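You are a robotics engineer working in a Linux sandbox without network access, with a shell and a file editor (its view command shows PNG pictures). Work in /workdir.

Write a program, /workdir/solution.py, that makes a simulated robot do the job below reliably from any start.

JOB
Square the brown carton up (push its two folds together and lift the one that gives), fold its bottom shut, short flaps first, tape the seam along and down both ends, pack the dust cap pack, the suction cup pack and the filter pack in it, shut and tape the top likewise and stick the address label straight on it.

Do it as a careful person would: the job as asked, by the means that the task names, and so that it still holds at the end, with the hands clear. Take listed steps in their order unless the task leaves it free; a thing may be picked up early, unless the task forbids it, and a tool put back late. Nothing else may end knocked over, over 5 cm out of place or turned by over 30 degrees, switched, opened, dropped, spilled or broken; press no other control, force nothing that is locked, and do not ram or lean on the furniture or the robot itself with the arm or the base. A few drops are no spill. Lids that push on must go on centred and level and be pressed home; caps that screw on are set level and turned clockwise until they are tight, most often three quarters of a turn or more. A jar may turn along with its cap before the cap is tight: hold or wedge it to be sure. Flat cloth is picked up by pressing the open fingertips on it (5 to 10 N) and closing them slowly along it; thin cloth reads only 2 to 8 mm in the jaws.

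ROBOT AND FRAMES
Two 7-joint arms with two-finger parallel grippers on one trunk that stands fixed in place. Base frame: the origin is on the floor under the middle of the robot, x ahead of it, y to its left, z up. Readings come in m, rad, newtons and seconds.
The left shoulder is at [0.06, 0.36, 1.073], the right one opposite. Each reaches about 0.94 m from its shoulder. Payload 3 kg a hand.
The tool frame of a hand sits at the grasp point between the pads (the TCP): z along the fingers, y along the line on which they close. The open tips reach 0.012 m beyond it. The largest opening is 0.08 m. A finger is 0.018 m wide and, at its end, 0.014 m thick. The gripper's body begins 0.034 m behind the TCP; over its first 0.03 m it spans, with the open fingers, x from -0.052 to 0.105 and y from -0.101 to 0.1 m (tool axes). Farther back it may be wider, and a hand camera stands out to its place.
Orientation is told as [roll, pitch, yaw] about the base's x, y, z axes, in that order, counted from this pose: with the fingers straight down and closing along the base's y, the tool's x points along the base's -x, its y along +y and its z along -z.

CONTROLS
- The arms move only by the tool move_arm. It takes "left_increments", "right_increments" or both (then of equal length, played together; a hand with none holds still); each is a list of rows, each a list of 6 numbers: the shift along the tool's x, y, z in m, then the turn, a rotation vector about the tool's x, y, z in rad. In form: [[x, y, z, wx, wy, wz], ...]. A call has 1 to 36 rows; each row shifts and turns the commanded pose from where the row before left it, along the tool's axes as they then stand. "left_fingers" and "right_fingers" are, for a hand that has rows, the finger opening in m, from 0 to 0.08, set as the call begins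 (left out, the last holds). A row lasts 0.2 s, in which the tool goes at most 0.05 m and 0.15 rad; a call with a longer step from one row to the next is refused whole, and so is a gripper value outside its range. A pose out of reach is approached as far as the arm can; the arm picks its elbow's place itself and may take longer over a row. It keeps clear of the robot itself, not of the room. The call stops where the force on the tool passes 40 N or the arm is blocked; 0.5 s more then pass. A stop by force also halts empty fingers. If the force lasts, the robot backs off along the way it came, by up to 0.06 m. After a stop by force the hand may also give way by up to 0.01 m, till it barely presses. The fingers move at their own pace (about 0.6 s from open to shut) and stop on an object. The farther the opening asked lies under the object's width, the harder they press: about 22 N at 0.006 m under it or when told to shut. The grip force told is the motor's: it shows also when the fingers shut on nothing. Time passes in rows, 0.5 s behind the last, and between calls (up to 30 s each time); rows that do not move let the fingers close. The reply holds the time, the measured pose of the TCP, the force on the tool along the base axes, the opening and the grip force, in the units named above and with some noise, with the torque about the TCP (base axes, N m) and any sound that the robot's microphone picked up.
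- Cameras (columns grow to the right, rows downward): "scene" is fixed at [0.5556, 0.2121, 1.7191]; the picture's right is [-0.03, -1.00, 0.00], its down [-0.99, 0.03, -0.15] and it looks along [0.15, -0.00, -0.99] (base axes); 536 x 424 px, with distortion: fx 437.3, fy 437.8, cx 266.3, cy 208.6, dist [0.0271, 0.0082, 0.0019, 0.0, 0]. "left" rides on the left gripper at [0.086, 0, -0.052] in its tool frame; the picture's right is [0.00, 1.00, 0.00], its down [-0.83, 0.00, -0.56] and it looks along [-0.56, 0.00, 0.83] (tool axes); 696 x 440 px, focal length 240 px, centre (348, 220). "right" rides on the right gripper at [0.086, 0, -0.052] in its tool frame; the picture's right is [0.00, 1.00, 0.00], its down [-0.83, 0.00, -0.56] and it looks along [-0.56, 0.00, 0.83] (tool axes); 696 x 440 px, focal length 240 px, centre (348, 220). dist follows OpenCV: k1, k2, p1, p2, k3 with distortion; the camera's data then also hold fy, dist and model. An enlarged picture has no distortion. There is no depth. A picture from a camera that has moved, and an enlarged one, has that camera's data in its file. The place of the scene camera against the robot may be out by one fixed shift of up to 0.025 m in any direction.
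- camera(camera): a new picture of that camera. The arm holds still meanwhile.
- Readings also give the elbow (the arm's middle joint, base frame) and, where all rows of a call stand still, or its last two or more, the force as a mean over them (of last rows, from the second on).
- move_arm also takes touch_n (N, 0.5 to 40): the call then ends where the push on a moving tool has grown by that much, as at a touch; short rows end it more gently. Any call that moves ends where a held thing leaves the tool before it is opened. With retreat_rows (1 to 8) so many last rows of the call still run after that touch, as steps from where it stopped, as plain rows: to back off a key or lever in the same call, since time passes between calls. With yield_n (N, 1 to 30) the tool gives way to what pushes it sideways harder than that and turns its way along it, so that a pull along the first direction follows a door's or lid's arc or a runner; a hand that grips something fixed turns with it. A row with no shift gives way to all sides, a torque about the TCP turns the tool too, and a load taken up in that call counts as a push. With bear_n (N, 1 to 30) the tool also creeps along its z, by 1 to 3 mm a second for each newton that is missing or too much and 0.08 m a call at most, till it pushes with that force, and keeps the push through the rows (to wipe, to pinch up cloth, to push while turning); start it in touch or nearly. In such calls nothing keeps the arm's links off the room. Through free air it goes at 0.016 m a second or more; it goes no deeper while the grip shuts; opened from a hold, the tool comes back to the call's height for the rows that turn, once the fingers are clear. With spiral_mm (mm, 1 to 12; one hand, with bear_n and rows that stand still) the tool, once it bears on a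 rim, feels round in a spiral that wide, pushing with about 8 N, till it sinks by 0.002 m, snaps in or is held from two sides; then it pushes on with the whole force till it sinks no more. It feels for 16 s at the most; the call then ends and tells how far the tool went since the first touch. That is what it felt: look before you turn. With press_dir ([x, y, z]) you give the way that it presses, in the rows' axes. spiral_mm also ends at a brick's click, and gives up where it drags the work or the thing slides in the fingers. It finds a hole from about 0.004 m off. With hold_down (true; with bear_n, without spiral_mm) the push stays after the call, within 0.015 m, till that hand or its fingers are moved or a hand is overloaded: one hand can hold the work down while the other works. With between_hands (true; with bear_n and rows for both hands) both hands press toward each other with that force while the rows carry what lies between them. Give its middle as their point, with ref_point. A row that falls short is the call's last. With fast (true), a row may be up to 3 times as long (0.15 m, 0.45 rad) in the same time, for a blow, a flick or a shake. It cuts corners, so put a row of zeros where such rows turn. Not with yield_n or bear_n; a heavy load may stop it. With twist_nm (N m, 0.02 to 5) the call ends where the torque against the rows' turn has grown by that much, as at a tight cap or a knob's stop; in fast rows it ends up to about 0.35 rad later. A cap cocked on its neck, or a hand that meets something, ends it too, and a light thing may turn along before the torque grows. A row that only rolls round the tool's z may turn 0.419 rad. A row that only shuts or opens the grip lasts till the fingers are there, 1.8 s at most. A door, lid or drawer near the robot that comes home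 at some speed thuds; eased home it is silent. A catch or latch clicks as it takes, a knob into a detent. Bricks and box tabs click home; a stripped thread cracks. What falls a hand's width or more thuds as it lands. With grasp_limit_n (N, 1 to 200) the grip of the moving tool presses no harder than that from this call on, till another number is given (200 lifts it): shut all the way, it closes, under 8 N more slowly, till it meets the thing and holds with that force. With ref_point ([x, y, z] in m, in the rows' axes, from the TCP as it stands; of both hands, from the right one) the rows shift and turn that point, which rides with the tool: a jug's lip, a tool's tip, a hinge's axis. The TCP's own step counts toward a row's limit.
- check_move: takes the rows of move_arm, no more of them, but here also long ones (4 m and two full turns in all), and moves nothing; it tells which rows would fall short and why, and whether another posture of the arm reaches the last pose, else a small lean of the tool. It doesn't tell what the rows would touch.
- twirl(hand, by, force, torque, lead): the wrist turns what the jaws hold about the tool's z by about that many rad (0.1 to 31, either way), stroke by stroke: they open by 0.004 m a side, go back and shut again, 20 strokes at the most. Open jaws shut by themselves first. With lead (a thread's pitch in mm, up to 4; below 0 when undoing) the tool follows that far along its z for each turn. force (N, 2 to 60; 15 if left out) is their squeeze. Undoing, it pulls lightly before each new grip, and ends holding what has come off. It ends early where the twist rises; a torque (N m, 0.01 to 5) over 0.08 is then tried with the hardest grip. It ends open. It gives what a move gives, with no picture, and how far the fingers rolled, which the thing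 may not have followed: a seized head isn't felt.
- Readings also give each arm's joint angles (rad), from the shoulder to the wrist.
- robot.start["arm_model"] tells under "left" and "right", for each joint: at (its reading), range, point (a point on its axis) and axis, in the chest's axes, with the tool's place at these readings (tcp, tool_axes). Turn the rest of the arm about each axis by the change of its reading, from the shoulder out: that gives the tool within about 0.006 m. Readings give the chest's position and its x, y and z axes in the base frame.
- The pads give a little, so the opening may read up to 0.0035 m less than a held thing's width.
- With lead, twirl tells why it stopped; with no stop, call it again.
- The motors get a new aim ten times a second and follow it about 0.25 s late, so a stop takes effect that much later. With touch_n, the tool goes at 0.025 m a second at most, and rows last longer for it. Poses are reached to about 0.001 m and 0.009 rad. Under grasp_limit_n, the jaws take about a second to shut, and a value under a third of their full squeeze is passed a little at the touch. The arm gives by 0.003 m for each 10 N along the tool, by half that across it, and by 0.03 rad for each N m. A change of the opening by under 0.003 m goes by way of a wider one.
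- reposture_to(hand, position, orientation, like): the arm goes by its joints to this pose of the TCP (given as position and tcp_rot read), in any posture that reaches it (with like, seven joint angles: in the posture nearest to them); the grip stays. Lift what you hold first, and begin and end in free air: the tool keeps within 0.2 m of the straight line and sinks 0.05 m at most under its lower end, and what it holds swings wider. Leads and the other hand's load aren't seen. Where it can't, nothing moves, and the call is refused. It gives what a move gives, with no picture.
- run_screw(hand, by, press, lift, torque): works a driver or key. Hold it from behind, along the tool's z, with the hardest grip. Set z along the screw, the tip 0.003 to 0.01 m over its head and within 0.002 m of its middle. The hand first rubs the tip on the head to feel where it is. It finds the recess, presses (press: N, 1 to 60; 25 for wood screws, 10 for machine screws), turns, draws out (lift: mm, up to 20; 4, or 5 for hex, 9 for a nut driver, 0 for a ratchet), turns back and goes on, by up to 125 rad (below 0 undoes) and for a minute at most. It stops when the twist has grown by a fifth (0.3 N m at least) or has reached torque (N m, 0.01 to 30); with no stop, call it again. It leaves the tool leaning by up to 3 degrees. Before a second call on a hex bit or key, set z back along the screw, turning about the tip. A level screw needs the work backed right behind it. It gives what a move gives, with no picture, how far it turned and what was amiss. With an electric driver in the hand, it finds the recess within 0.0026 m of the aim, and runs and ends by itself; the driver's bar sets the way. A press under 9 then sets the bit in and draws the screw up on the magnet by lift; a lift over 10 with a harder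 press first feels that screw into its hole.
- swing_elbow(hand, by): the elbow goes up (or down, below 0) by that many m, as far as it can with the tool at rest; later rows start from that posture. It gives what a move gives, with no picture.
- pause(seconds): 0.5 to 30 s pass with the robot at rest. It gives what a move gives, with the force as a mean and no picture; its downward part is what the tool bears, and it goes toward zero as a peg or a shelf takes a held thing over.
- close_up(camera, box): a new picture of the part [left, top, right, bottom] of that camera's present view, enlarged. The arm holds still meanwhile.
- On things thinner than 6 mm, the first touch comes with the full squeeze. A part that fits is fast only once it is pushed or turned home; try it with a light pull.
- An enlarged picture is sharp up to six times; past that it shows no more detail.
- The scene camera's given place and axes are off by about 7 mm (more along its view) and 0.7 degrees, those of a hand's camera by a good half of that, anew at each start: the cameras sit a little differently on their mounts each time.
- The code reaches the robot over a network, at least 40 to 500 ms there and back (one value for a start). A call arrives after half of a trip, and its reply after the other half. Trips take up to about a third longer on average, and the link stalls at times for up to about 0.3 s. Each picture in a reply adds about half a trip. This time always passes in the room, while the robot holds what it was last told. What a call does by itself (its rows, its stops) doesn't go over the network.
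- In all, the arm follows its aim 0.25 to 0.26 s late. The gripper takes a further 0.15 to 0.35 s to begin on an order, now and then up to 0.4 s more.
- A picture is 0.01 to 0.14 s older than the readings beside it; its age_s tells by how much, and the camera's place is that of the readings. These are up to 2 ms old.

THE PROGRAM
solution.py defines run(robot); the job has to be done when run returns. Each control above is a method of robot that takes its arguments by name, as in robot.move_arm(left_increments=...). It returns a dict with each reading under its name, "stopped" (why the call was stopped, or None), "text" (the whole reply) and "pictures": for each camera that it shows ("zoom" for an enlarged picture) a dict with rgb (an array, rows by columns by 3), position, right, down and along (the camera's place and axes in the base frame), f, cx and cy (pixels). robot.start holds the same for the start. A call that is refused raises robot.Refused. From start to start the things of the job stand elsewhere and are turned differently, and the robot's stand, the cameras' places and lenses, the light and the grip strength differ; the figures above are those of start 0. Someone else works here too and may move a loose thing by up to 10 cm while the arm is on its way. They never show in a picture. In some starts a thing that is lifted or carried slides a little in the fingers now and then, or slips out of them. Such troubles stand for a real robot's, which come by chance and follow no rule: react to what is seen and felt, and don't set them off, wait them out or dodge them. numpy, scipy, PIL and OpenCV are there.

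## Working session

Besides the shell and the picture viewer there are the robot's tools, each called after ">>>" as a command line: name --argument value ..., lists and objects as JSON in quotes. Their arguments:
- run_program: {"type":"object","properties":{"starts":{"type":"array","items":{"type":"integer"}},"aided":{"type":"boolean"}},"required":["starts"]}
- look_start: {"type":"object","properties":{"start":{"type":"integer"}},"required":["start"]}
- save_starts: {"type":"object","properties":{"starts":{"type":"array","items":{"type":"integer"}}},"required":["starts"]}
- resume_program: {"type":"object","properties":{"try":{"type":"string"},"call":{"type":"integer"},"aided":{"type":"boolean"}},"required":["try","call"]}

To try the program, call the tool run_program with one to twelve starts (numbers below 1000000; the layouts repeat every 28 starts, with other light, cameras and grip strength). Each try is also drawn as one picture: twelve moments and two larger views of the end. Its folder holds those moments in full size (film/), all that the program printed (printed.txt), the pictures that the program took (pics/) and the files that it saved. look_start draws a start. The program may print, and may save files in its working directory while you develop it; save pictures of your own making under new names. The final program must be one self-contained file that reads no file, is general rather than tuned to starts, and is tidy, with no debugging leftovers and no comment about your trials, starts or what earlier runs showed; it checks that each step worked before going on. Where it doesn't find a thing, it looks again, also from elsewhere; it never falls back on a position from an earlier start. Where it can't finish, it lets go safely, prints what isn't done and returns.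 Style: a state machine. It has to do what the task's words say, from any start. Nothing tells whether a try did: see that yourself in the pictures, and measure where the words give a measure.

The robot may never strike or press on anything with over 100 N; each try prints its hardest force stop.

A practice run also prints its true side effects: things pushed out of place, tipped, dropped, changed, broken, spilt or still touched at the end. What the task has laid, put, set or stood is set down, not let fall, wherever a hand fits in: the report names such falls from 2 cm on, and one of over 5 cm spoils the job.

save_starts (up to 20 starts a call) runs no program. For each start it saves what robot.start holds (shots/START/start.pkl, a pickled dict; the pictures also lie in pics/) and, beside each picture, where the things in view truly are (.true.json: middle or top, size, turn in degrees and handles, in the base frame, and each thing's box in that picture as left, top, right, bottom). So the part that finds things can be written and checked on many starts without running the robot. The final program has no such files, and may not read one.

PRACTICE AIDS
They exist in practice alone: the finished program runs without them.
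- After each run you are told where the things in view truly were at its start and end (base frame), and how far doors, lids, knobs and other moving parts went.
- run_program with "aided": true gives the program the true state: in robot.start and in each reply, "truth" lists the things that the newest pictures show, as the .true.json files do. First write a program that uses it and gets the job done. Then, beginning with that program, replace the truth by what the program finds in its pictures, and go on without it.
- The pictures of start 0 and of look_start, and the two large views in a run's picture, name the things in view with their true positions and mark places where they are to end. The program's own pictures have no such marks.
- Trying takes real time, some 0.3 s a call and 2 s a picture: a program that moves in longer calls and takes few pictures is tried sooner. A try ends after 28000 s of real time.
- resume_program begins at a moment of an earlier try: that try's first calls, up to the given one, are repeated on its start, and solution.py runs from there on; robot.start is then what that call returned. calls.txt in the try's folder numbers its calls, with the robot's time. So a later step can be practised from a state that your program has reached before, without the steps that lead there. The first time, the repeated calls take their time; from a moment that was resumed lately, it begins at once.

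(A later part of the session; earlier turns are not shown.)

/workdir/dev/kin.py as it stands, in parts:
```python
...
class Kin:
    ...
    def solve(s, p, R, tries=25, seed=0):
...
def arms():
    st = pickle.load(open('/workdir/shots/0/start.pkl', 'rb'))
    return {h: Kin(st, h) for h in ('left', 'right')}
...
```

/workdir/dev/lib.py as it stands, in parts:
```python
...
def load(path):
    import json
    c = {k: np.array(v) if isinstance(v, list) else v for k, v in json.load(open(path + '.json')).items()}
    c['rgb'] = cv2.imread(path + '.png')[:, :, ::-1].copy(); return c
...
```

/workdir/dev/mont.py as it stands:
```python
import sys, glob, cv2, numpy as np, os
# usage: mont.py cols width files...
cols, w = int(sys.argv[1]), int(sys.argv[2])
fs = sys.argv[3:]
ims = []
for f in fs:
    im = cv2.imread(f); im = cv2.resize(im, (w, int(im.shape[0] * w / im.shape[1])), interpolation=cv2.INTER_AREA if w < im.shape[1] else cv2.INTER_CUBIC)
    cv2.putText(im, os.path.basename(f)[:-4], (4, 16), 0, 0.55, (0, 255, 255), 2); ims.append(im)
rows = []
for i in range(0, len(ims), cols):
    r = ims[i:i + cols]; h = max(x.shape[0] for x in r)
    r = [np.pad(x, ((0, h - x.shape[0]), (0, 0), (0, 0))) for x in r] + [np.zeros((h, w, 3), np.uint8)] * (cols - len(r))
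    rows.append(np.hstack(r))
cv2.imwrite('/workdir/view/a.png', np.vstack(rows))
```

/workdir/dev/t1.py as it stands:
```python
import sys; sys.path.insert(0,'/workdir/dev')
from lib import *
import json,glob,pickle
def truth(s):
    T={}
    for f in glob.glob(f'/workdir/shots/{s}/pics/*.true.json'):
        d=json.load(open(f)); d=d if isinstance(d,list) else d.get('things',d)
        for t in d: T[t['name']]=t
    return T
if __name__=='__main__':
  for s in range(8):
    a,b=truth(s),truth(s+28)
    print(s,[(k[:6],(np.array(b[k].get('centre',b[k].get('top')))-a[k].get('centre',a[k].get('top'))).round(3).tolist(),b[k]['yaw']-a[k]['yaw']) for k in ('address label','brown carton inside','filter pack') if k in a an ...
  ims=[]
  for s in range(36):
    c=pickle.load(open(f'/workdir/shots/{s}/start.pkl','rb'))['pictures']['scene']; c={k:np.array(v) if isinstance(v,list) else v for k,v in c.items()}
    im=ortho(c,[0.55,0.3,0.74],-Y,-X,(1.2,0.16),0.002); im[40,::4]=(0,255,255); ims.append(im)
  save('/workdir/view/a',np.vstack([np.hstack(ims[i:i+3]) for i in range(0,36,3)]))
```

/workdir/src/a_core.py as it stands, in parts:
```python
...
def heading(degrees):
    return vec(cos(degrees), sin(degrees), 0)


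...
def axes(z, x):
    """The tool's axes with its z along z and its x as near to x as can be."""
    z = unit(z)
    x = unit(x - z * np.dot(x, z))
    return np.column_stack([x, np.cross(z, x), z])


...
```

>>> run_program --starts '[0,1,3,5,6,7]' --aided true

```text
start 0: the program ran to its end; ended at 34 s after 15 calls; force stops 0; side effects: tape gun is still touched; picture: runs/065_start0/film.png
truly, at the start (base frame, m): brown carton middle [0.686, 0.379, 0.742], turned -57.0 degrees; dust cap pack middle [0.656, 0.03, 0.76], turned -29.0 degrees; brown carton inside top [0.65, 0.356, 0.818], turned -57.0 degrees; suction cup pack middle [0.898, 0.153, 0.758], turned -148.0 degrees; filter pack middle [0.612, -0.077, 0.756], turned 0.0 degrees; address label middle [0.841, -0.001, 0.815], turned -83.0 degrees; brown carton left bottom flap middle [0.598, 0.364, 0.748], turned to 0.0 degrees (shut 90.0, open 0.0); brown carton front bottom flap middle [0.613, 0.332, 0.742], turned to 0.0 degrees (shut 90.0, open 0.0); brown carton left wall middle [0.667, 0.409, 0.748], turned to 2.0 degrees (shut 90.0, open 0.0); brown carton right bottom flap middle [0.718, 0.179, 0.744], turned to -0.0 degrees (shut 90.0, open 0.0); brown carton back bottom flap middle [0.695, 0.206, 0.751], turned to 0.0 degrees (shut 90.0, open 0.0); brown carton left top flap middle [0.736, 0.454, 0.748], turned to 0.0 degrees (shut 90.0, open 0.0)
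truly, at the end (base frame, m): dust cap pack middle [0.656, 0.03, 0.76], turned -29.0 degrees; brown carton inside top [0.65, 0.356, 0.818], turned -57.0 degrees; suction cup pack middle [0.898, 0.153, 0.758], turned -148.0 degrees; filter pack middle [0.612, -0.077, 0.756], turned 0.0 degrees; address label middle [0.841, -0.001, 0.815], turned -83.0 degrees; red tape gun middle [0.535, 0.494, 1.084], turned -51.0 degrees; brown carton left bottom flap middle [0.598, 0.364, 0.748], turned to 0.0 degrees (shut 90.0, open 0.0); brown carton left wall middle [0.667, 0.409, 0.748], turned to 2.0 degrees (shut 90.0, open 0.0); brown carton left top flap middle [0.736, 0.454, 0.748], turned to 0.0 degrees (shut 90.0, open 0.0); brown carton front bottom flap middle [0.613, 0.332, 0.742], turned to 0.0 degrees (shut 90.0, open 0.0); brown carton right bottom flap middle [0.718, 0.179, 0.744], turned to -0.0 degrees (shut 90.0, open 0.0); brown carton back bottom flap middle [0.695, 0.206, 0.751], turned to 0.0 degrees (shut 90.0, open 0.0); brown carton front top flap middle [0.758, 0.426, 0.742], turned to 0.0 degrees (shut 90.0, open 0.0)
truly, parts that move: brown carton left bottom flap turns from 90 (shut) to 0 (open) degrees: 0 at the start, 0 to 0 on the way, 0 at the end; brown carton front bottom flap turns from 90 (shut) to 0 (open) degrees: 0 at the start, 0 to 0 on the way, 0 at the end; brown carton left wall turns from 90 (shut) to 0 (open) degrees: 2 at the start, 2 to 2 on the way, 2 at the end; brown carton right bottom flap turns from 90 (shut) to 0 (open) degrees: -0 at the start, -0 to -0 on the way, -0 at the end; brown carton back bottom flap turns from 90 (shut) to 0 (open) degrees: 0 at the start, 0 to 0 on the way, 0 at the end; brown carton left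 top flap turns from 90 (shut) to 0 (open) degrees: 0 at the start, 0 to 0 on the way, 0 at the end; brown carton front top flap turns from 90 (shut) to 0 (open) degrees: 0 at the start, 0 to 0 on the way, 0 at the end; brown carton back top flap turns from 90 (shut) to 0 (open) degrees: 0 at the start, 0 to 0 on the way, 0 at the end
[0.753 0.599 0.769] -3.0
shut 22.2 [-0.036  0.017 -0.001] [ 0.057 -0.    -0.001] 0 [ 0.04  0.08 -0.03]
up 21.7 [-0.036  0.018 -0.001] [ 0.057  0.    -0.001] 1 [ 0.08  0.24 -0.04]
5s 22.2 [-0.036  0.017 -0.001] [ 0.058  0.    -0.001] 0 [ 0.08  0.25 -0.03]
vertical 21.6 [-0.036  0.017 -0.001] [ 0.057 -0.    -0.002] 91 [-0.04 -0.02  0.1 ]
10s 21.9 [-0.036  0.017 -0.001] [ 0.057 -0.    -0.002] 91 [-0.01  0.04  0.1 ]
calls 15

start 1: the program ran to its end; ended at 35 s after 15 calls; force stops 0; side effects: tape gun is still touched; picture: runs/065_start1/film.png
truly, at the start (base frame, m): dust cap pack middle [0.589, 0.024, 0.76], turned 160.0 degrees; brown carton inside top [0.617, 0.36, 0.818], turned -93.0 degrees; suction cup pack middle [0.681, -0.024, 0.758], turned 86.0 degrees; filter pack middle [0.626, -0.15, 0.756], turned 7.0 degrees; address label middle [0.85, -0.05, 0.815], turned -92.0 degrees; brown carton left bottom flap middle [0.578, 0.397, 0.748], turned to 0.0 degrees (shut 90.0, open 0.0); label feeder middle [0.876, -0.051, 0.777], turned -92.0 degrees; brown carton front bottom flap middle [0.573, 0.362, 0.742], turned to 0.0 degrees (shut 90.0, open 0.0); brown carton left wall middle [0.661, 0.392, 0.748], turned to 2.0 degrees (shut 90.0, open 0.0); brown carton right wall middle [0.648, 0.172, 0.744], turned to 2.0 degrees (shut 90.0, open 0.0); brown carton right top flap middle [0.731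, 0.168, 0.744], turned to -0.0 degrees (shut 90.0, open 0.0); brown carton right bottom flap middle [0.566, 0.177, 0.744], turned to -0.0 degrees (shut 90.0, open 0.0); brown carton back wall middle [0.65, 0.208, 0.751], turned to 178.0 degrees (shut 90.0, open 0.0); brown carton back top flap middle [0.736, 0.203, 0.751], turned to 0.0 degrees (shut 90.0, open 0.0); brown carton back bottom flap middle [0.564, 0.212, 0.751], turned to 0.0 degrees (shut 90.0, open 0.0); brown carton left top flap middle [0.743, 0.388, 0.748], turned to 0.0 degrees (shut 90.0, open 0.0)
truly, at the end (base frame, m): dust cap pack middle [0.589, 0.024, 0.76], turned 160.0 degrees; brown carton inside top [0.617, 0.36, 0.818], turned -93.0 degrees; suction cup pack middle [0.681, -0.024, 0.758], turned 86.0 degrees; filter pack middle [0.626, -0.15, 0.756], turned 7.0 degrees; address label middle [0.85, -0.05, 0.815], turned -92.0 degrees; red tape gun middle [0.535, 0.491, 1.083], turned -25.0 degrees; label feeder middle [0.876, -0.051, 0.777], turned -92.0 degrees; brown carton right wall middle [0.648, 0.172, 0.744], turned to 2.0 degrees (shut 90.0, open 0.0); brown carton right top flap middle [0.731, 0.168, 0.744], turned to -0.0 degrees (shut 90.0, open 0.0); brown carton right bottom flap middle [0.566, 0.177, 0.744], turned to -0.0 degrees (shut 90.0, open 0.0); brown carton back wall middle [0.65, 0.208, 0.751], turned to 178.0 degrees (shut 90.0, open 0.0); brown carton back top flap middle [0.736, 0.203, 0.751], turned to 0.0 degrees (shut 90.0, open 0.0); brown carton back bottom flap middle [0.564, 0.212, 0.751], turned to 0.0 degrees (shut 90.0, open 0.0); brown carton left bottom flap middle [0.578, 0.397, 0.748], turned to 0.0 degrees (shut 90.0, open 0.0); brown carton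 left wall middle [0.661, 0.392, 0.748], turned to 2.0 degrees (shut 90.0, open 0.0); brown carton front bottom flap middle [0.573, 0.362, 0.742], turned to 0.0 degrees (shut 90.0, open 0.0)
truly, parts that move: brown carton left bottom flap turns from 90 (shut) to 0 (open) degrees: 0 at the start, 0 to 0 on the way, 0 at the end; brown carton front bottom flap turns from 90 (shut) to 0 (open) degrees: 0 at the start, 0 to 0 on the way, 0 at the end; brown carton left wall turns from 90 (shut) to 0 (open) degrees: 2 at the start, 2 to 2 on the way, 2 at the end; brown carton right wall turns from 90 (shut) to 0 (open) degrees: 2 at the start, 2 to 2 on the way, 2 at the end; brown carton right top flap turns from 90 (shut) to 0 (open) degrees: -0 at the start, -0 to -0 on the way, -0 at the end; brown carton right bottom flap turns from 90 (shut) to 0 (open) degrees: -0 at the start, -0 to -0 on the way, -0 at the end; brown carton back wall turns from 90 (shut) to 0 (open) degrees: 178 at the start, 178 to 178 on the way, 178 at the end; brown carton back top flap turns from 90 (shut) to 0 (open) degrees: 0 at the start, 0 to 0 on the way, 0 at the end
[0.784 0.606 0.769] -5.0
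shut 41.9 [-0.035  0.018 -0.001] [ 0.058  0.    -0.001] 0 [-0.1   0.09  0.03]
up 42.1 [-0.035  0.017 -0.001] [ 0.058 -0.    -0.001] 0 [0.04 0.24 0.01]
5s 42.4 [-0.035  0.017 -0.001] [ 0.058 -0.    -0.001] 0 [0.06 0.24 0.01]
vertical 41.6 [-0.035  0.017 -0.001] [ 0.058 -0.    -0.001] 90 [-0.05  0.    0.08]
10s 42.5 [-0.035  0.017 -0.001] [ 0.059  0.    -0.001] 90 [-0.01 -0.02  0.1 ]
calls 15

start 3: the program ran to its end; ended at 41 s after 15 calls; force stops 0; side effects: tape gun is still touched; picture: runs/065_start3/film.png
truly, at the start (base frame, m): dust cap pack middle [0.608, 0.06, 0.76], turned -164.0 degrees; brown carton inside top [0.712, 0.36, 0.818], turned -91.0 degrees; suction cup pack middle [0.726, 0.033, 0.758], turned -123.0 degrees; filter pack middle [0.616, -0.065, 0.756], turned -125.0 degrees; address label middle [0.833, -0.049, 0.815], turned -90.0 degrees; label feeder middle [0.859, -0.049, 0.777], turned -90.0 degrees; brown carton front bottom flap middle [0.667, 0.361, 0.742], turned to 0.0 degrees (shut 90.0, open 0.0); brown carton left bottom flap middle [0.672, 0.396, 0.748], turned to 0.0 degrees (shut 90.0, open 0.0); brown carton back bottom flap middle [0.665, 0.211, 0.751], turned to 0.0 degrees (shut 90.0, open 0.0); brown carton right bottom flap middle [0.669, 0.176, 0.744], turned to -0.0 degrees (shut 90.0, open 0.0); brown carton left wall middle [0.754, 0.395, 0.748], turned to 2.0 degrees (shut 90.0, open 0.0); brown carton back wall middle [0.752, 0.21, 0.751], turned to 178.0 degrees (shut 90.0, open 0.0); brown carton right wall middle [0.751, 0.174, 0.744], turned to 2.0 degrees (shut 90.0, open 0.0)
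truly, at the end (base frame, m): dust cap pack middle [0.608, 0.06, 0.76], turned -164.0 degrees; brown carton inside top [0.712, 0.36, 0.818], turned -91.0 degrees; suction cup pack middle [0.726, 0.033, 0.758], turned -123.0 degrees; filter pack middle [0.616, -0.065, 0.756], turned -125.0 degrees; address label middle [0.833, -0.049, 0.815], turned -90.0 degrees; red tape gun middle [0.536, 0.488, 1.084], turned -22.0 degrees; label feeder middle [0.859, -0.049, 0.777], turned -90.0 degrees; brown carton left bottom flap middle [0.672, 0.396, 0.748], turned to 0.0 degrees (shut 90.0, open 0.0); brown carton front bottom flap middle [0.667, 0.361, 0.742], turned to 0.0 degrees (shut 90.0, open 0.0); brown carton left wall middle [0.754, 0.395, 0.748], turned to 2.0 degrees (shut 90.0, open 0.0); brown carton right bottom flap middle [0.669, 0.176, 0.744], turned to -0.0 degrees (shut 90.0, open 0.0); brown carton right wall middle [0.751, 0.174, 0.744], turned to 2.0 degrees (shut 90.0, open 0.0)
truly, parts that move: brown carton front bottom flap turns from 90 (shut) to 0 (open) degrees: 0 at the start, 0 to 0 on the way, 0 at the end; brown carton left bottom flap turns from 90 (shut) to 0 (open) degrees: 0 at the start, 0 to 0 on the way, 0 at the end; brown carton back bottom flap turns from 90 (shut) to 0 (open) degrees: 0 at the start, 0 to 0 on the way, 0 at the end; brown carton right bottom flap turns from 90 (shut) to 0 (open) degrees: -0 at the start, -0 to -0 on the way, -0 at the end; brown carton left wall turns from 90 (shut) to 0 (open) degrees: 2 at the start, 2 to 2 on the way, 2 at the end; brown carton back wall turns from 90 (shut) to 0 (open) degrees: 178 at the start, 178 to 178 on the way, 178 at the end; brown carton right wall turns from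 90 (shut) to 0 (open) degrees: 2 at the start, 2 to 2 on the way, 2 at the end; brown carton left top flap turns from 90 (shut) to 0 (open) degrees: 0 at the start, 0 to 0 on the way, 0 at the end
[0.737 0.668 0.769] 5.0
shut 37.9 [-0.035  0.017  0.002] [0.058 0.    0.002] 0 [ 0.12  0.24 -0.02]
up 37.6 [-0.035  0.018  0.001] [ 0.059 -0.     0.001] 0 [ 0.08  0.25 -0.01]
5s 38.2 [-0.034  0.018  0.002] [ 0.059 -0.     0.002] 0 [0.09 0.24 0.05]
vertical 38.0 [-0.034  0.018  0.002] [ 0.059 -0.001  0.001] 90 [-0.   -0.01  0.06]
10s 38.2 [-0.035  0.018  0.002] [ 0.059 -0.     0.002] 90 [-0.   -0.03  0.07]
calls 15

start 5: the program ran to its end; ended at 37 s after 15 calls; force stops 0; side effects: tape gun is still touched; picture: runs/065_start5/film.png
truly, at the start (base frame, m): dust cap pack middle [0.695, 0.039, 0.76], turned 131.0 degrees; brown carton inside top [0.7, 0.398, 0.818], turned -107.0 degrees; suction cup pack middle [0.91, 0.203, 0.758], turned 164.0 degrees; filter pack middle [0.803, -0.082, 0.756], turned 179.0 degrees; address label middle [0.898, 0.046, 0.815], turned -69.0 degrees; brown carton right wall middle [0.685, 0.208, 0.744], turned to 2.0 degrees (shut 90.0, open 0.0); brown carton right bottom flap middle [0.606, 0.233, 0.744], turned to -0.0 degrees (shut 90.0, open 0.0); brown carton right top flap middle [0.763, 0.184, 0.744], turned to -0.0 degrees (shut 90.0, open 0.0); brown carton back wall middle [0.695, 0.242, 0.751], turned to 178.0 degrees (shut 90.0, open 0.0); brown carton back bottom flap middle [0.613, 0.268, 0.751], turned to 0.0 degrees (shut 90.0, open 0.0); brown carton back top flap middle [0.778, 0.216, 0.751], turned to 0.0 degrees (shut 90.0, open 0.0); brown carton front bottom flap middle [0.658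, 0.411, 0.742], turned to 0.0 degrees (shut 90.0, open 0.0); brown carton left bottom flap middle [0.672, 0.443, 0.748], turned to 0.0 degrees (shut 90.0, open 0.0); label feeder middle [0.922, 0.055, 0.777], turned -69.0 degrees
truly, at the end (base frame, m): dust cap pack middle [0.695, 0.039, 0.76], turned 131.0 degrees; brown carton inside top [0.7, 0.398, 0.818], turned -107.0 degrees; suction cup pack middle [0.91, 0.203, 0.758], turned 164.0 degrees; filter pack middle [0.803, -0.082, 0.756], turned 179.0 degrees; address label middle [0.898, 0.046, 0.815], turned -69.0 degrees; red tape gun middle [0.537, 0.492, 1.085], turned -74.0 degrees; brown carton right wall middle [0.685, 0.208, 0.744], turned to 2.0 degrees (shut 90.0, open 0.0); brown carton right bottom flap middle [0.606, 0.233, 0.744], turned to -0.0 degrees (shut 90.0, open 0.0); brown carton right top flap middle [0.763, 0.184, 0.744], turned to -0.0 degrees (shut 90.0, open 0.0); brown carton back wall middle [0.695, 0.242, 0.751], turned to 178.0 degrees (shut 90.0, open 0.0); brown carton back bottom flap middle [0.613, 0.268, 0.751], turned to 0.0 degrees (shut 90.0, open 0.0); brown carton left bottom flap middle [0.672, 0.443, 0.748], turned to 0.0 degrees (shut 90.0, open 0.0); brown carton back top flap middle [0.778, 0.216, 0.751], turned to 0.0 degrees (shut 90.0, open 0.0); brown carton front bottom flap middle [0.658, 0.411, 0.742], turned to 0.0 degrees (shut 90.0, open 0.0); label feeder middle [0.922, 0.055, 0.777], turned -69.0 degrees; brown carton left wall middle [0.75, 0.418, 0.748], turned to 2.0 degrees (shut 90.0, open 0.0)
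truly, parts that move: brown carton right wall turns from 90 (shut) to 0 (open) degrees: 2 at the start, 2 to 2 on the way, 2 at the end; brown carton right bottom flap turns from 90 (shut) to 0 (open) degrees: -0 at the start, -0 to -0 on the way, -0 at the end; brown carton right top flap turns from 90 (shut) to 0 (open) degrees: -0 at the start, -0 to -0 on the way, -0 at the end; brown carton back wall turns from 90 (shut) to 0 (open) degrees: 178 at the start, 178 to 178 on the way, 178 at the end; brown carton back bottom flap turns from 90 (shut) to 0 (open) degrees: 0 at the start, 0 to 0 on the way, 0 at the end; brown carton back top flap turns from 90 (shut) to 0 (open) degrees: 0 at the start, 0 to 0 on the way, 0 at the end; brown carton front bottom flap turns from 90 (shut) to 0 (open) degrees: 0 at the start, 0 to 0 on the way, 0 at the end; brown carton left bottom flap turns from 90 (shut) to 0 (open) degrees: 0 at the start, 0 to 0 on the way, 0 at the end
[0.809 0.71  0.769] -10.0
shut 42.2 [-0.036  0.017  0.001] [ 0.057 -0.001  0.   ] 0 [ 0.14  0.27 -0.02]
up 41.8 [-0.036  0.016  0.001] [ 0.057 -0.001  0.   ] 0 [0.12 0.22 0.01]
5s 41.7 [-0.036  0.017 -0.   ] [ 0.057  0.    -0.   ] 0 [0.06 0.22 0.01]
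vertical 41.8 [-0.036  0.017  0.   ] [ 0.057 -0.     0.001] 90 [-0.02 -0.01  0.06]
10s 41.9 [-0.036  0.017  0.001] [ 0.058  0.    -0.   ] 90 [-0.    0.03  0.1 ]
calls 15

start 6: the program ran to its end; ended at 34 s after 15 calls; force stops 0; side effects: tape gun is still touched; picture: runs/065_start6/film.png
truly, at the start (base frame, m): dust cap pack middle [0.804, -0.121, 0.76], turned 115.0 degrees; brown carton inside top [0.607, 0.323, 0.818], turned -89.0 degrees; suction cup pack middle [0.892, 0.175, 0.758], turned -130.0 degrees; filter pack middle [0.685, 0.004, 0.756], turned 23.0 degrees; address label middle [0.863, 0.02, 0.815], turned -84.0 degrees; brown carton left bottom flap middle [0.567, 0.357, 0.748], turned to 0.0 degrees (shut 90.0, open 0.0); brown carton front bottom flap middle [0.563, 0.322, 0.742], turned to 0.0 degrees (shut 90.0, open 0.0); brown carton left wall middle [0.649, 0.358, 0.748], turned to 2.0 degrees (shut 90.0, open 0.0); brown carton back bottom flap middle [0.565, 0.172, 0.751], turned to 0.0 degrees (shut 90.0, open 0.0); label feeder middle [0.889, 0.023, 0.777], turned -84.0 degrees; brown carton right wall middle [0.652, 0.138, 0.744], turned to 2.0 degrees (shut 90.0, open 0.0); brown carton right bottom flap middle [0.57, 0.137, 0.744], turned to -0.0 degrees (shut 90.0, open 0.0); brown carton right top flap middle [0.735, 0.139, 0.744], turned to -0.0 degrees (shut 90.0, open 0.0); brown carton back wall middle [0.652, 0.173, 0.751], turned to 178.0 degrees (shut 90.0, open 0.0); brown carton left top flap middle [0.731, 0.36, 0.748], turned to 0.0 degrees (shut 90.0, open 0.0); brown carton back top flap middle [0.738, 0.175, 0.751], turned to 0.0 degrees (shut 90.0, open 0.0)
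truly, at the end (base frame, m): dust cap pack middle [0.804, -0.121, 0.76], turned 115.0 degrees; brown carton inside top [0.607, 0.323, 0.818], turned -89.0 degrees; suction cup pack middle [0.892, 0.175, 0.758], turned -130.0 degrees; filter pack middle [0.685, 0.004, 0.756], turned 23.0 degrees; address label middle [0.863, 0.02, 0.815], turned -84.0 degrees; red tape gun middle [0.534, 0.491, 1.085], turned -57.0 degrees; label feeder middle [0.889, 0.023, 0.777], turned -84.0 degrees; brown carton right wall middle [0.652, 0.138, 0.744], turned to 2.0 degrees (shut 90.0, open 0.0); brown carton right top flap middle [0.735, 0.139, 0.744], turned to -0.0 degrees (shut 90.0, open 0.0); brown carton right bottom flap middle [0.57, 0.137, 0.744], turned to -0.0 degrees (shut 90.0, open 0.0); brown carton back wall middle [0.652, 0.173, 0.751], turned to 178.0 degrees (shut 90.0, open 0.0); brown carton back top flap middle [0.738, 0.175, 0.751], turned to 0.0 degrees (shut 90.0, open 0.0); brown carton back bottom flap middle [0.565, 0.172, 0.751], turned to 0.0 degrees (shut 90.0, open 0.0); brown carton left bottom flap middle [0.567, 0.357, 0.748], turned to 0.0 degrees (shut 90.0, open 0.0); brown carton left wall middle [0.649, 0.358, 0.748], turned to 2.0 degrees (shut 90.0, open 0.0); brown carton front bottom flap middle [0.563, 0.322, 0.742], turned to 0.0 degrees (shut 90.0, open 0.0)
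truly, parts that move: brown carton left bottom flap turns from 90 (shut) to 0 (open) degrees: 0 at the start, 0 to 0 on the way, 0 at the end; brown carton front bottom flap turns from 90 (shut) to 0 (open) degrees: 0 at the start, 0 to 0 on the way, 0 at the end; brown carton left wall turns from 90 (shut) to 0 (open) degrees: 2 at the start, 2 to 2 on the way, 2 at the end; brown carton back bottom flap turns from 90 (shut) to 0 (open) degrees: 0 at the start, 0 to 0 on the way, 0 at the end; brown carton right wall turns from 90 (shut) to 0 (open) degrees: 2 at the start, 2 to 2 on the way, 2 at the end; brown carton right bottom flap turns from 90 (shut) to 0 (open) degrees: -0 at the start, -0 to -0 on the way, -0 at the end; brown carton right top flap turns from 90 (shut) to 0 (open) degrees: -0 at the start, -0 to -0 on the way, -0 at the end; brown carton back wall turns from 90 (shut) to 0 (open) degrees: 178 at the start, 178 to 178 on the way, 178 at the end
[0.754 0.618 0.769] -12.0
shut 30.1 [-0.036  0.017 -0.003] [ 0.057 -0.    -0.003] 0 [-0.2   0.3  -0.04]
up 30.0 [-0.036  0.017 -0.003] [ 0.057 -0.001 -0.003] 0 [0.02 0.23 0.01]
5s 30.2 [-0.037  0.017 -0.003] [ 0.057  0.001 -0.003] 0 [ 0.1   0.23 -0.02]
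vertical 30.2 [-0.037  0.018 -0.   ] [ 0.057  0.    -0.006] 94 [ 0.01 -0.05  0.04]
10s 29.9 [-0.036  0.018 -0.   ] [ 0.057  0.    -0.007] 94 [-0.01 -0.01  0.1 ]
calls 15

start 7: the program ran to its end; ended at 37 s after 15 calls; force stops 0; side effects: tape gun is still touched; picture: runs/065_start7/film.png
truly, at the start (base frame, m): dust cap pack middle [0.728, 0.039, 0.76], turned 60.0 degrees; brown carton inside top [0.644, 0.338, 0.818], turned -78.0 degrees; suction cup pack middle [0.631, -0.127, 0.758], turned 54.0 degrees; filter pack middle [0.778, -0.101, 0.756], turned 44.0 degrees; address label middle [0.837, 0.048, 0.815], turned -93.0 degrees; brown carton left bottom flap middle [0.597, 0.364, 0.748], turned to 0.0 degrees (shut 90.0, open 0.0); brown carton front bottom flap middle [0.601, 0.329, 0.742], turned to 0.0 degrees (shut 90.0, open 0.0); brown carton back bottom flap middle [0.633, 0.182, 0.751], turned to 0.0 degrees (shut 90.0, open 0.0); brown carton left wall middle [0.678, 0.381, 0.748], turned to 2.0 degrees (shut 90.0, open 0.0); brown carton right bottom flap middle [0.644, 0.149, 0.744], turned to -0.0 degrees (shut 90.0, open 0.0); brown carton back wall middle [0.717, 0.2, 0.751], turned to 178.0 degrees (shut 90.0, open 0.0); brown carton left top flap middle [0.759, 0.398, 0.748], turned to 0.0 degrees (shut 90.0, open 0.0)
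truly, at the end (base frame, m): dust cap pack middle [0.728, 0.039, 0.76], turned 60.0 degrees; brown carton inside top [0.644, 0.338, 0.818], turned -78.0 degrees; suction cup pack middle [0.631, -0.127, 0.758], turned 54.0 degrees; filter pack middle [0.778, -0.101, 0.756], turned 44.0 degrees; address label middle [0.837, 0.048, 0.815], turned -93.0 degrees; red tape gun middle [0.534, 0.489, 1.084], turned -1.0 degrees; brown carton left bottom flap middle [0.597, 0.364, 0.748], turned to 0.0 degrees (shut 90.0, open 0.0); brown carton left wall middle [0.678, 0.381, 0.748], turned to 2.0 degrees (shut 90.0, open 0.0); brown carton front bottom flap middle [0.601, 0.329, 0.742], turned to 0.0 degrees (shut 90.0, open 0.0); brown carton left top flap middle [0.759, 0.398, 0.748], turned to 0.0 degrees (shut 90.0, open 0.0)
truly, parts that move: brown carton left bottom flap turns from 90 (shut) to 0 (open) degrees: 0 at the start, 0 to 0 on the way, 0 at the end; brown carton front bottom flap turns from 90 (shut) to 0 (open) degrees: 0 at the start, 0 to 0 on the way, 0 at the end; brown carton back bottom flap turns from 90 (shut) to 0 (open) degrees: 0 at the start, 0 to 0 on the way, 0 at the end; brown carton left wall turns from 90 (shut) to 0 (open) degrees: 2 at the start, 2 to 2 on the way, 2 at the end; brown carton right bottom flap turns from 90 (shut) to 0 (open) degrees: -0 at the start, -0 to -0 on the way, -0 at the end; brown carton back wall turns from 90 (shut) to 0 (open) degrees: 178 at the start, 178 to 178 on the way, 178 at the end; brown carton left top flap turns from 90 (shut) to 0 (open) degrees: 0 at the start, 0 to 0 on the way, 0 at the end; brown carton front top flap turns from 90 (shut) to 0 (open) degrees: 0 at the start, 0 to 0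 on the way, 0 at the end
[0.727 0.607 0.769] -10.0
shut 38.9 [-0.035  0.017  0.001] [ 0.059 -0.     0.   ] 0 [-0.05 -0.08 -0.06]
up 38.5 [-0.034  0.018 -0.001] [ 0.059  0.    -0.001] 0 [ 0.06  0.24 -0.  ]
5s 39.2 [-0.034  0.017  0.   ] [ 0.059 -0.     0.   ] 0 [ 0.1   0.18 -0.  ]
vertical 39.0 [-0.034  0.018  0.001] [ 0.059 -0.001  0.   ] 90 [-0.01  0.01  0.08]
10s 38.8 [-0.035  0.017  0.   ] [ 0.059 -0.001  0.   ] 90 [0.   0.02 0.09]
calls 15
```

```bash
cd /workdir; python3 - <<'EOF'
import sys; sys.path.insert(0,'dev')
from t1 import *
ims=[]
for s in (3,4,9):
    c=pickle.load(open(f'/workdir/shots/{s}/start.pkl','rb'))['pictures']['scene']
    print(s,truth(s).get('carton leaflet'),truth(s).get('label feeder'),truth(s).get('address label'))
EOF
ls runs/004_start2 runs/003_start2; python3 dev/mont.py 3 536 runs/058_start10/a2.png runs/006_start13/a*.png
```

```text
3 None {'name': 'label feeder', 'centre': [0.859, -0.049, 0.777], 'size': [0.12, 0.118, 0.075], 'yaw': -90.0, 'tilt': 0, 'foot_top_z': [0.74, 0.815], 'box': [107, 306, 192, 365]} {'name': 'address label', 'centre': [0.833, -0.049, 0.815], 'size': [0.076, 0.114, 0.0], 'yaw': -90.0, 'tilt': 0, 'foot_top_z': [0.814, 0.816], 'box': [107, 328, 161, 360]}
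4 None None {'name': 'address label', 'centre': [0.855, -0.005, 0.815], 'size': [0.076, 0.114, 0.0], 'yaw': -90.0, 'tilt': 0, 'foot_top_z': [0.814, 0.816], 'box': [159, 312, 188, 332]}
9 None None {'name': 'address label', 'centre': [0.888, -0.02, 0.815], 'size': [0.076, 0.114, 0.0], 'yaw': -95.0, 'tilt': 0, 'foot_top_z': [0.814, 0.816], 'box': [109, 295, 168, 330]}
runs/003_start2:
calls.txt
film
film.png
pics
printed.txt
solution.py

runs/004_start2:
film
film.png
pics
printed.txt
solution.py
```

View /workdir/view/a.png

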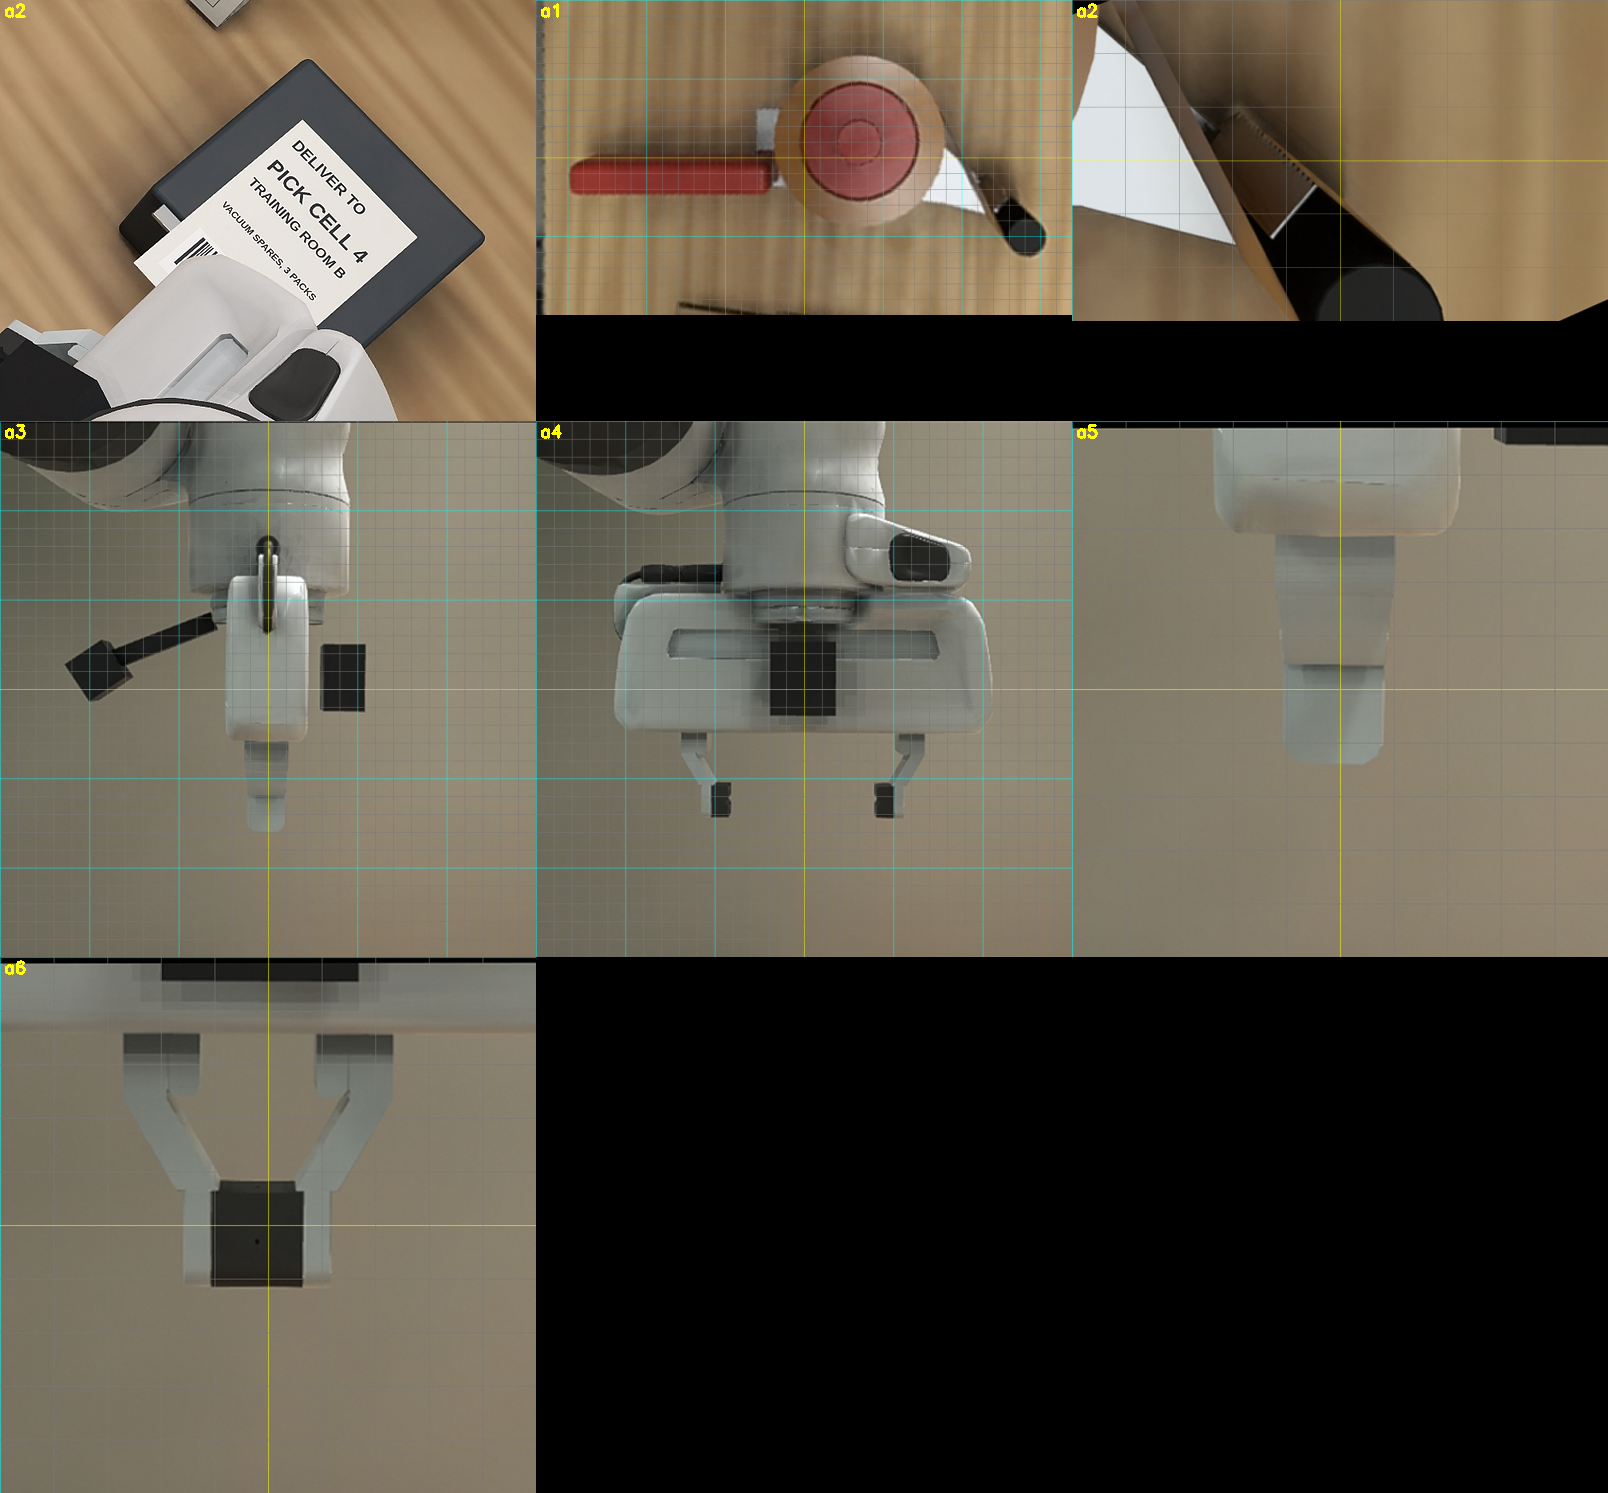

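```bash
cd /workdir; cat dev/kin.py; cat dev/dry.py dev/k3.py
```

```text
import numpy as np, pickle
from lib import *
def rodr(a, t):
    c, s = math.cos(t), math.sin(t); x, y, z = a; C = 1 - c
    return np.array([[c+x*x*C, x*y*C-z*s, x*z*C+y*s],[y*x*C+z*s, c+y*y*C, y*z*C-x*s],[z*x*C-y*s, z*y*C+x*s, c+z*z*C]])
class Kin:
    def __init__(s, start, h):
        m = start['arm_model'][h]; s.at = np.array(m['at']); s.lo, s.hi = np.array(m['range']).T
        o = np.array(start['chest position']); s.pts = np.array(m['point']) + o
        s.ax = np.array([unit(a) for a in m['axis']]); s.tcp = np.array(m['tcp']) + o
        U, _, V = np.linalg.svd(np.array(m['tool_axes']).T); s.R = U @ V
    def fk(s, q):
        R = np.eye(3); t = np.zeros(3); P = []; Ax = []
        for i in range(7):
            p = R @ s.pts[i] + t; a = R @ s.ax[i]; P.append(p); Ax.append(a)
            Q = rodr(a, q[i] - s.at[i]); R = Q @ R; t = Q @ (t - p) + p
        return R @ s.tcp + t, R @ s.R, np.array(P), np.array(Ax)
    def ik(s, p, R, q, n=80, center=0.0):
        q = np.array(q, float)
        for it in range(n):
            p0, R1, P, Ax = s.fk(q)
            e = np.r_[p - p0, 0.3 * cv2.Rodrigues(R @ R1.T)[0].ravel()]
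            if np.linalg.norm(e) < 3e-4 and (not center or it > n // 2): break
            J = np.vstack([np.cross(Ax, p0 - P).T, 0.3 * Ax.T])
            free = np.ones(7)
            for _ in range(2):
                Jf = J * free; Ji = Jf.T @ np.linalg.inv(Jf @ Jf.T + 1e-4 * np.eye(6)); dq = Ji @ e
                if center and it < n // 2:
                    g = -center * ((2 * q - s.lo - s.hi) / (s.hi - s.lo)) ** 5; dq += (np.eye(7) - Ji @ Jf) @ (g * free)
                hit = ((q + dq < s.lo) & (q <= s.lo + 1e-6)) | ((q + dq > s.hi) & (q >= s.hi - 1e-6))
                if not hit.any(): break
                free[hit] = 0
            dq *= min(1, 0.3 / max(1e-9, abs(dq).max()))
            q = np.clip(q + dq, s.lo, s.hi)
        return q, np.linalg.norm(e)
    def margin(s, q): return min((q - s.lo).min(), (s.hi - q).min())
    def solve(s, p, R, tries=25, seed=0):
        rng = np.random.default_rng(seed); out = []
        for k in range(tries):
            q0 = s.at.copy() if k == 0 else np.clip(s.at + rng.normal(size=7) * [.6, .5, .7, .5, 1.2, .7, 1.5], s.lo, s.hi)
            q, e = s.ik(np.array(p, float), R, q0, center=0.5)
            if e < 1e-3:
                P = s.fk(q)[2]
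                if P[3, 2] > 0.9: out.append((s.margin(q), q, P[3], P[4]))
        return sorted(out, key=lambda o: -o[0])
def arms():
    st = pickle.load(open('/workdir/shots/0/start.pkl', 'rb'))
    return {h: Kin(st, h) for h in ('left', 'right')}
if __name__ == '__main__':
    K = arms()
    for h in K: print(K[h].fk(K[h].at)[:2])
    st = pickle.load(open('/workdir/shots/2/start.pkl', 'rb'))
    for h in K: print(K[h].fk(np.array(st[h + '_joint angles']))[:2], st[h + '_position'])
    for p, R in [([0.65,0.33,1.05],frame([1,0,-0.1],x=[0,0,1])), ([0.72,0.33,1.05],rot(Y,-35)@R0), ([0.72,0.66,0.88],down(0)), ([0.75,0.55,0.87],down(60))]:
        print(K['left'].solve(p, R)[:1])
from dv import *
class DryRobot:
    class Refused(Exception): pass
    def __init__(s):
        s.P={'left':[vec(.45,.45,1.05),down(0)],'right':[vec(.5,-.2,1.05),down(0)]}; s.g={'left':.08,'right':.08}; s.log=[]; s.tag=''; s.start=s.reply()
    def reply(s):
        r=dict(stopped=None,text='',time_s=0)
        for h,(p,R) in s.P.items():
            r.update({h+'_position':list(p),h+'_tcp_rot':list(Rotation.from_matrix(R@FINGERS_DOWN).as_euler('xyz')),h+'_wrist_force':[0,0,2.],h+'_finger_gap':s.g[h],h+'_wrist_torque':[0,0,0]})
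        return r
    def move_arm(s,**k):
        for h in HANDS:
            s.g[h]=k.get(h+'_fingers',s.g[h])
            for row in k.get(h+'_increments',[]):
                p,R=s.P[h]; s.P[h]=[p+R@row[:3],R@Rotation.from_rotvec(row[3:]).as_matrix()]; s.log.append((s.tag,h,*s.P[h],s.g[h]))
        return s.reply()
    def pause(s,**k): return s.reply()
class Dry(Handling):
    def dbg(s,t): pass
    def rep(s,*a,**k): pass
def report(r,tags=None):
    out={}
    for tag,h,p,R,g in r.log:
        o=out.setdefault((tag,h),[9,9]); o[0]=min(o[0],reach_left(h,(p,R))); o[1]=min(o[1],hand_points((p,R),g)[:,2].min())
    for k,v in out.items(): print(k,'reach %.3f lowest %.3f'%tuple(v))
def lowmap(r,name='/workdir/view/a.png',blocks=()):
    S=1000; im=np.full((600,1100,3),255,np.uint8); px=lambda p:(int((0.8-p[1])*S),int((1.05-p[0])*S))
    for lim,col in ((0.83,(200,230,200)),(0.79,(120,120,255))):
        for tag,h,p,R,g in r.log:
            P=hand_points((p,R),g)
            for q in P[P[:,2]<lim]: cv2.circle(im,px(q),5,col,-1)
    for x in np.arange(0.5,1.01,0.1): cv2.line(im,px((x,0.8)),px((x,-0.3)),(180,180,180),1); cv2.putText(im,'%.1f'%x,px((x,0.8)),0,.4,(0,0,0))
    for y in np.arange(-0.2,0.71,0.1): cv2.line(im,px((0.45,y)),px((1.05,y)),(180,180,180),1); cv2.putText(im,'%.1f'%y,px((0.46,y)),0,.4,(0,0,0))
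    for b in blocks: cv2.polylines(im,[np.array([px(b.at(u*b.size[0]/2,v*b.size[1]/2)) for u,v in((1,1),(1,-1),(-1,-1),(-1,1))])],True,(0,0,0),1)
    cv2.imwrite(name,im)
import sys; sys.path.insert(0,'/workdir/dev')
from dry import *
from t1 import truth
r=DryRobot(); b=Dry(r); x,y=0.63,0.165
T=Carton(vec(0.645,0.175,ON_END),0); C=Carton(vec(x,y,ON_FLAPS),32); A=Carton(vec(0.645,y,ON_FLAPS),0); B=Carton(vec(0.645,y,ON_END),0); D=Carton(vec(0.645,y,ON_BOTTOM),0); E=Carton(vec(x,y,ON_BOTTOM),32)
for tag,f in (('stand',lambda:(b.carry(T,A,90),b.carry(A,C,0))),('short',lambda:b.fold_short_flaps(C)),('long',lambda:b.fold_long_flaps(C,0,0.05)),('tip1',lambda:(b.carry(C,A,0),b.carry(A,B,90))),('tip2',lambda:b.carry(B,D,90,(-0.018,0))),('yaw',lambda:b.carry(D,E,0,(0,0.02))),('open',lambda:b.open_left_flap(E)),('short2',lambda:b.fold_short_flaps(E)),('long2',lambda:b.fold_long_flaps(E,-48,0.05))):
    r.tag=tag; f()
report(r)
bl=[]
for s in range(28):
    t=truth(s)['address label']; bl.append(Block(vec(*t['centre'])+0.013*heading(t['yaw']+90),t['yaw'],(0.12,0.14,0.076)))
    d=min((bl[-1].distance(hand_points((p,R),g)),tag) for tag,h,p,R,g in r.log[::2])
    if d[0]<0.02: print(s,t['centre'],t['yaw'],d)
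lowmap(r,blocks=bl)
```

```bash
cd /workdir; python3 - <<'EOF'
import sys; sys.path.insert(0,'dev')
from dv import *
import kin
K=kin.arms()
for L,yaw in (((0.866,0.04),-85),((0.82,-0.07),-114),((0.91,0.05),-65),((0.9,-0.07),-90),((0.82,0.06),-65)):
  v=heading(yaw+90)
  for pitch in (35,50):
    for h in HANDS:
      for s in (1,-1):
        R=axes(v*cos(pitch)-Z*sin(pitch),s*np.cross(Z,v)); p=vec(*L,0.815)-0.048*v
        sol=K[h].solve(p,R,tries=10)
        if sol: print(L,yaw,pitch,h,'cam left' if s>0 else 'cam right',round(sol[0][0],2),sol[0][1].round(2))
EOF
```

```text
(0.866, 0.04) -85 35 left cam left 0.68 [ 0.41  1.05 -0.01  1.25 -1.7   0.4   0.44]
(0.866, 0.04) -85 35 left cam right 0.67 [ 0.5   1.06 -0.14  1.25 -1.61  0.33 -2.69]
(0.866, 0.04) -85 35 right cam left 0.55 [ 0.52  1.18 -0.12  1.05 -1.5   0.25 -2.89]
(0.866, 0.04) -85 35 right cam right 0.56 [ 0.43  1.17  0.04  1.05 -1.64  0.32  0.25]
(0.866, 0.04) -85 50 left cam left 0.68 [ 0.36  1.05  0.05  1.25 -1.07  0.38 -0.18]
(0.866, 0.04) -85 50 left cam right 0.4 [ 0.14  1.1   0.39  1.23 -1.41  0.54 -3.25]
(0.866, 0.04) -85 50 right cam left 0.28 [ 1.05  1.44 -0.92  1.06  1.01  0.39  1.7 ]
(0.866, 0.04) -85 50 right cam right 0.57 [ 0.5   1.16 -0.05  1.09 -0.75  0.32 -0.51]
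(0.82, -0.07) -114 35 left cam left 0.59 [ 0.26  1.14  0.28  1.13 -2.19  0.14  0.39]
(0.82, -0.07) -114 35 left cam right 0.6 [ 0.4   1.13  0.05  1.08 -2.18  0.04 -2.56]
(0.82, -0.07) -114 35 right cam left 0.76 [ 0.69  0.97 -0.28  1.43 -1.3   0.57 -2.61]
(0.82, -0.07) -114 35 right cam right 0.78 [ 0.54  0.95 -0.06  1.42 -1.47  0.68  0.56]
(0.82, -0.07) -114 50 left cam left 0.63 [ 0.26  1.1   0.27  1.27 -1.12  0.18 -0.63]
(0.82, -0.07) -114 50 left cam right 0.57 [ 0.93  1.16 -0.47  1.28  1.08  0.16  1.  ]
(0.82, -0.07) -114 50 right cam left 0.72 [ 0.36  0.95  0.14  1.4  -1.21  0.65 -2.93]
(0.82, -0.07) -114 50 right cam right 0.79 [ 0.52  0.94 -0.09  1.42 -1.01  0.55  0.15]
(0.91, 0.05) -65 35 left cam left 0.39 [ 0.48  1.34 -0.02  0.75 -1.18  0.76  0.15]
(0.91, 0.05) -65 35 left cam right 0.39 [ 0.45  1.34  0.07  0.75 -1.28  0.79 -2.98]
(0.91, 0.05) -65 35 right cam left 0.25 [ 0.61  1.48 -0.22  0.72  0.78  0.01  1.05]
(0.91, 0.05) -65 35 right cam right 0.3 [ 0.48  1.43 -0.04  0.82  0.09 -0.06 -1.61]
(0.91, 0.05) -65 50 left cam left 0.32 [ 0.5   1.41 -0.1   0.59 -0.64  0.8  -0.26]
(0.91, 0.05) -65 50 left cam right 0.3 [ 0.38  1.43  0.24  0.56 -1.01  0.88 -3.34]
(0.91, 0.05) -65 50 right cam left 0.29 [ 0.62  1.43 -0.37  0.7   0.59  0.37  1.36]
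(0.91, 0.05) -65 50 right cam right 0.34 [ 0.44  1.39  0.01  0.74 -0.05  0.32 -1.52]
(0.9, -0.07) -90 35 left cam left 0.24 [ 0.54  1.49 -0.09  0.55 -1.02  0.44 -0.2 ]
(0.9, -0.07) -90 35 left cam right 0.23 [ 0.48  1.5   0.09  0.53 -1.21  0.49 -3.33]
(0.9, -0.07) -90 35 right cam left 0.59 [ 0.43  1.14 -0.21  1.11 -1.57  0.17 -2.78]
(0.9, -0.07) -90 35 right cam right 0.6 [ 0.23  1.13  0.14  1.12 -1.82  0.32  0.32]
(0.9, -0.07) -90 50 right cam left 0.34 [ 0.94  1.39 -0.86  1.15  1.06  0.34  1.56]
(0.9, -0.07) -90 50 right cam right 0.62 [ 0.38  1.11 -0.09  1.19 -0.73  0.24 -0.54]
(0.82, 0.06) -65 35 left cam left 0.76 [ 0.5   0.97  0.03  1.39 -1.49  0.75  0.54]
(0.82, 0.06) -65 35 left cam right 0.76 [ 0.51  0.97  0.    1.39 -1.47  0.74 -2.6 ]
(0.82, 0.06) -65 35 right cam left 0.59 [ 0.32  1.12  0.16  1.11 -2.27  0.06 -2.59]
(0.82, 0.06) -65 35 right cam right 0.58 [ 0.18  1.14  0.38  1.16 -2.26  0.16  0.35]
(0.82, 0.06) -65 50 left cam left 0.77 [ 0.43  0.96  0.06  1.37 -1.11  0.65  0.19]
(0.82, 0.06) -65 50 left cam right 0.74 [ 0.27  0.98  0.29  1.36 -1.31  0.75 -2.9 ]
(0.82, 0.06) -65 50 right cam left 0.61 [ 0.87  1.12 -0.39  1.31  1.04  0.12  0.95]
(0.82, 0.06) -65 50 right cam right 0.65 [ 0.26  1.08  0.24  1.31 -1.08  0.14 -0.67]
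```

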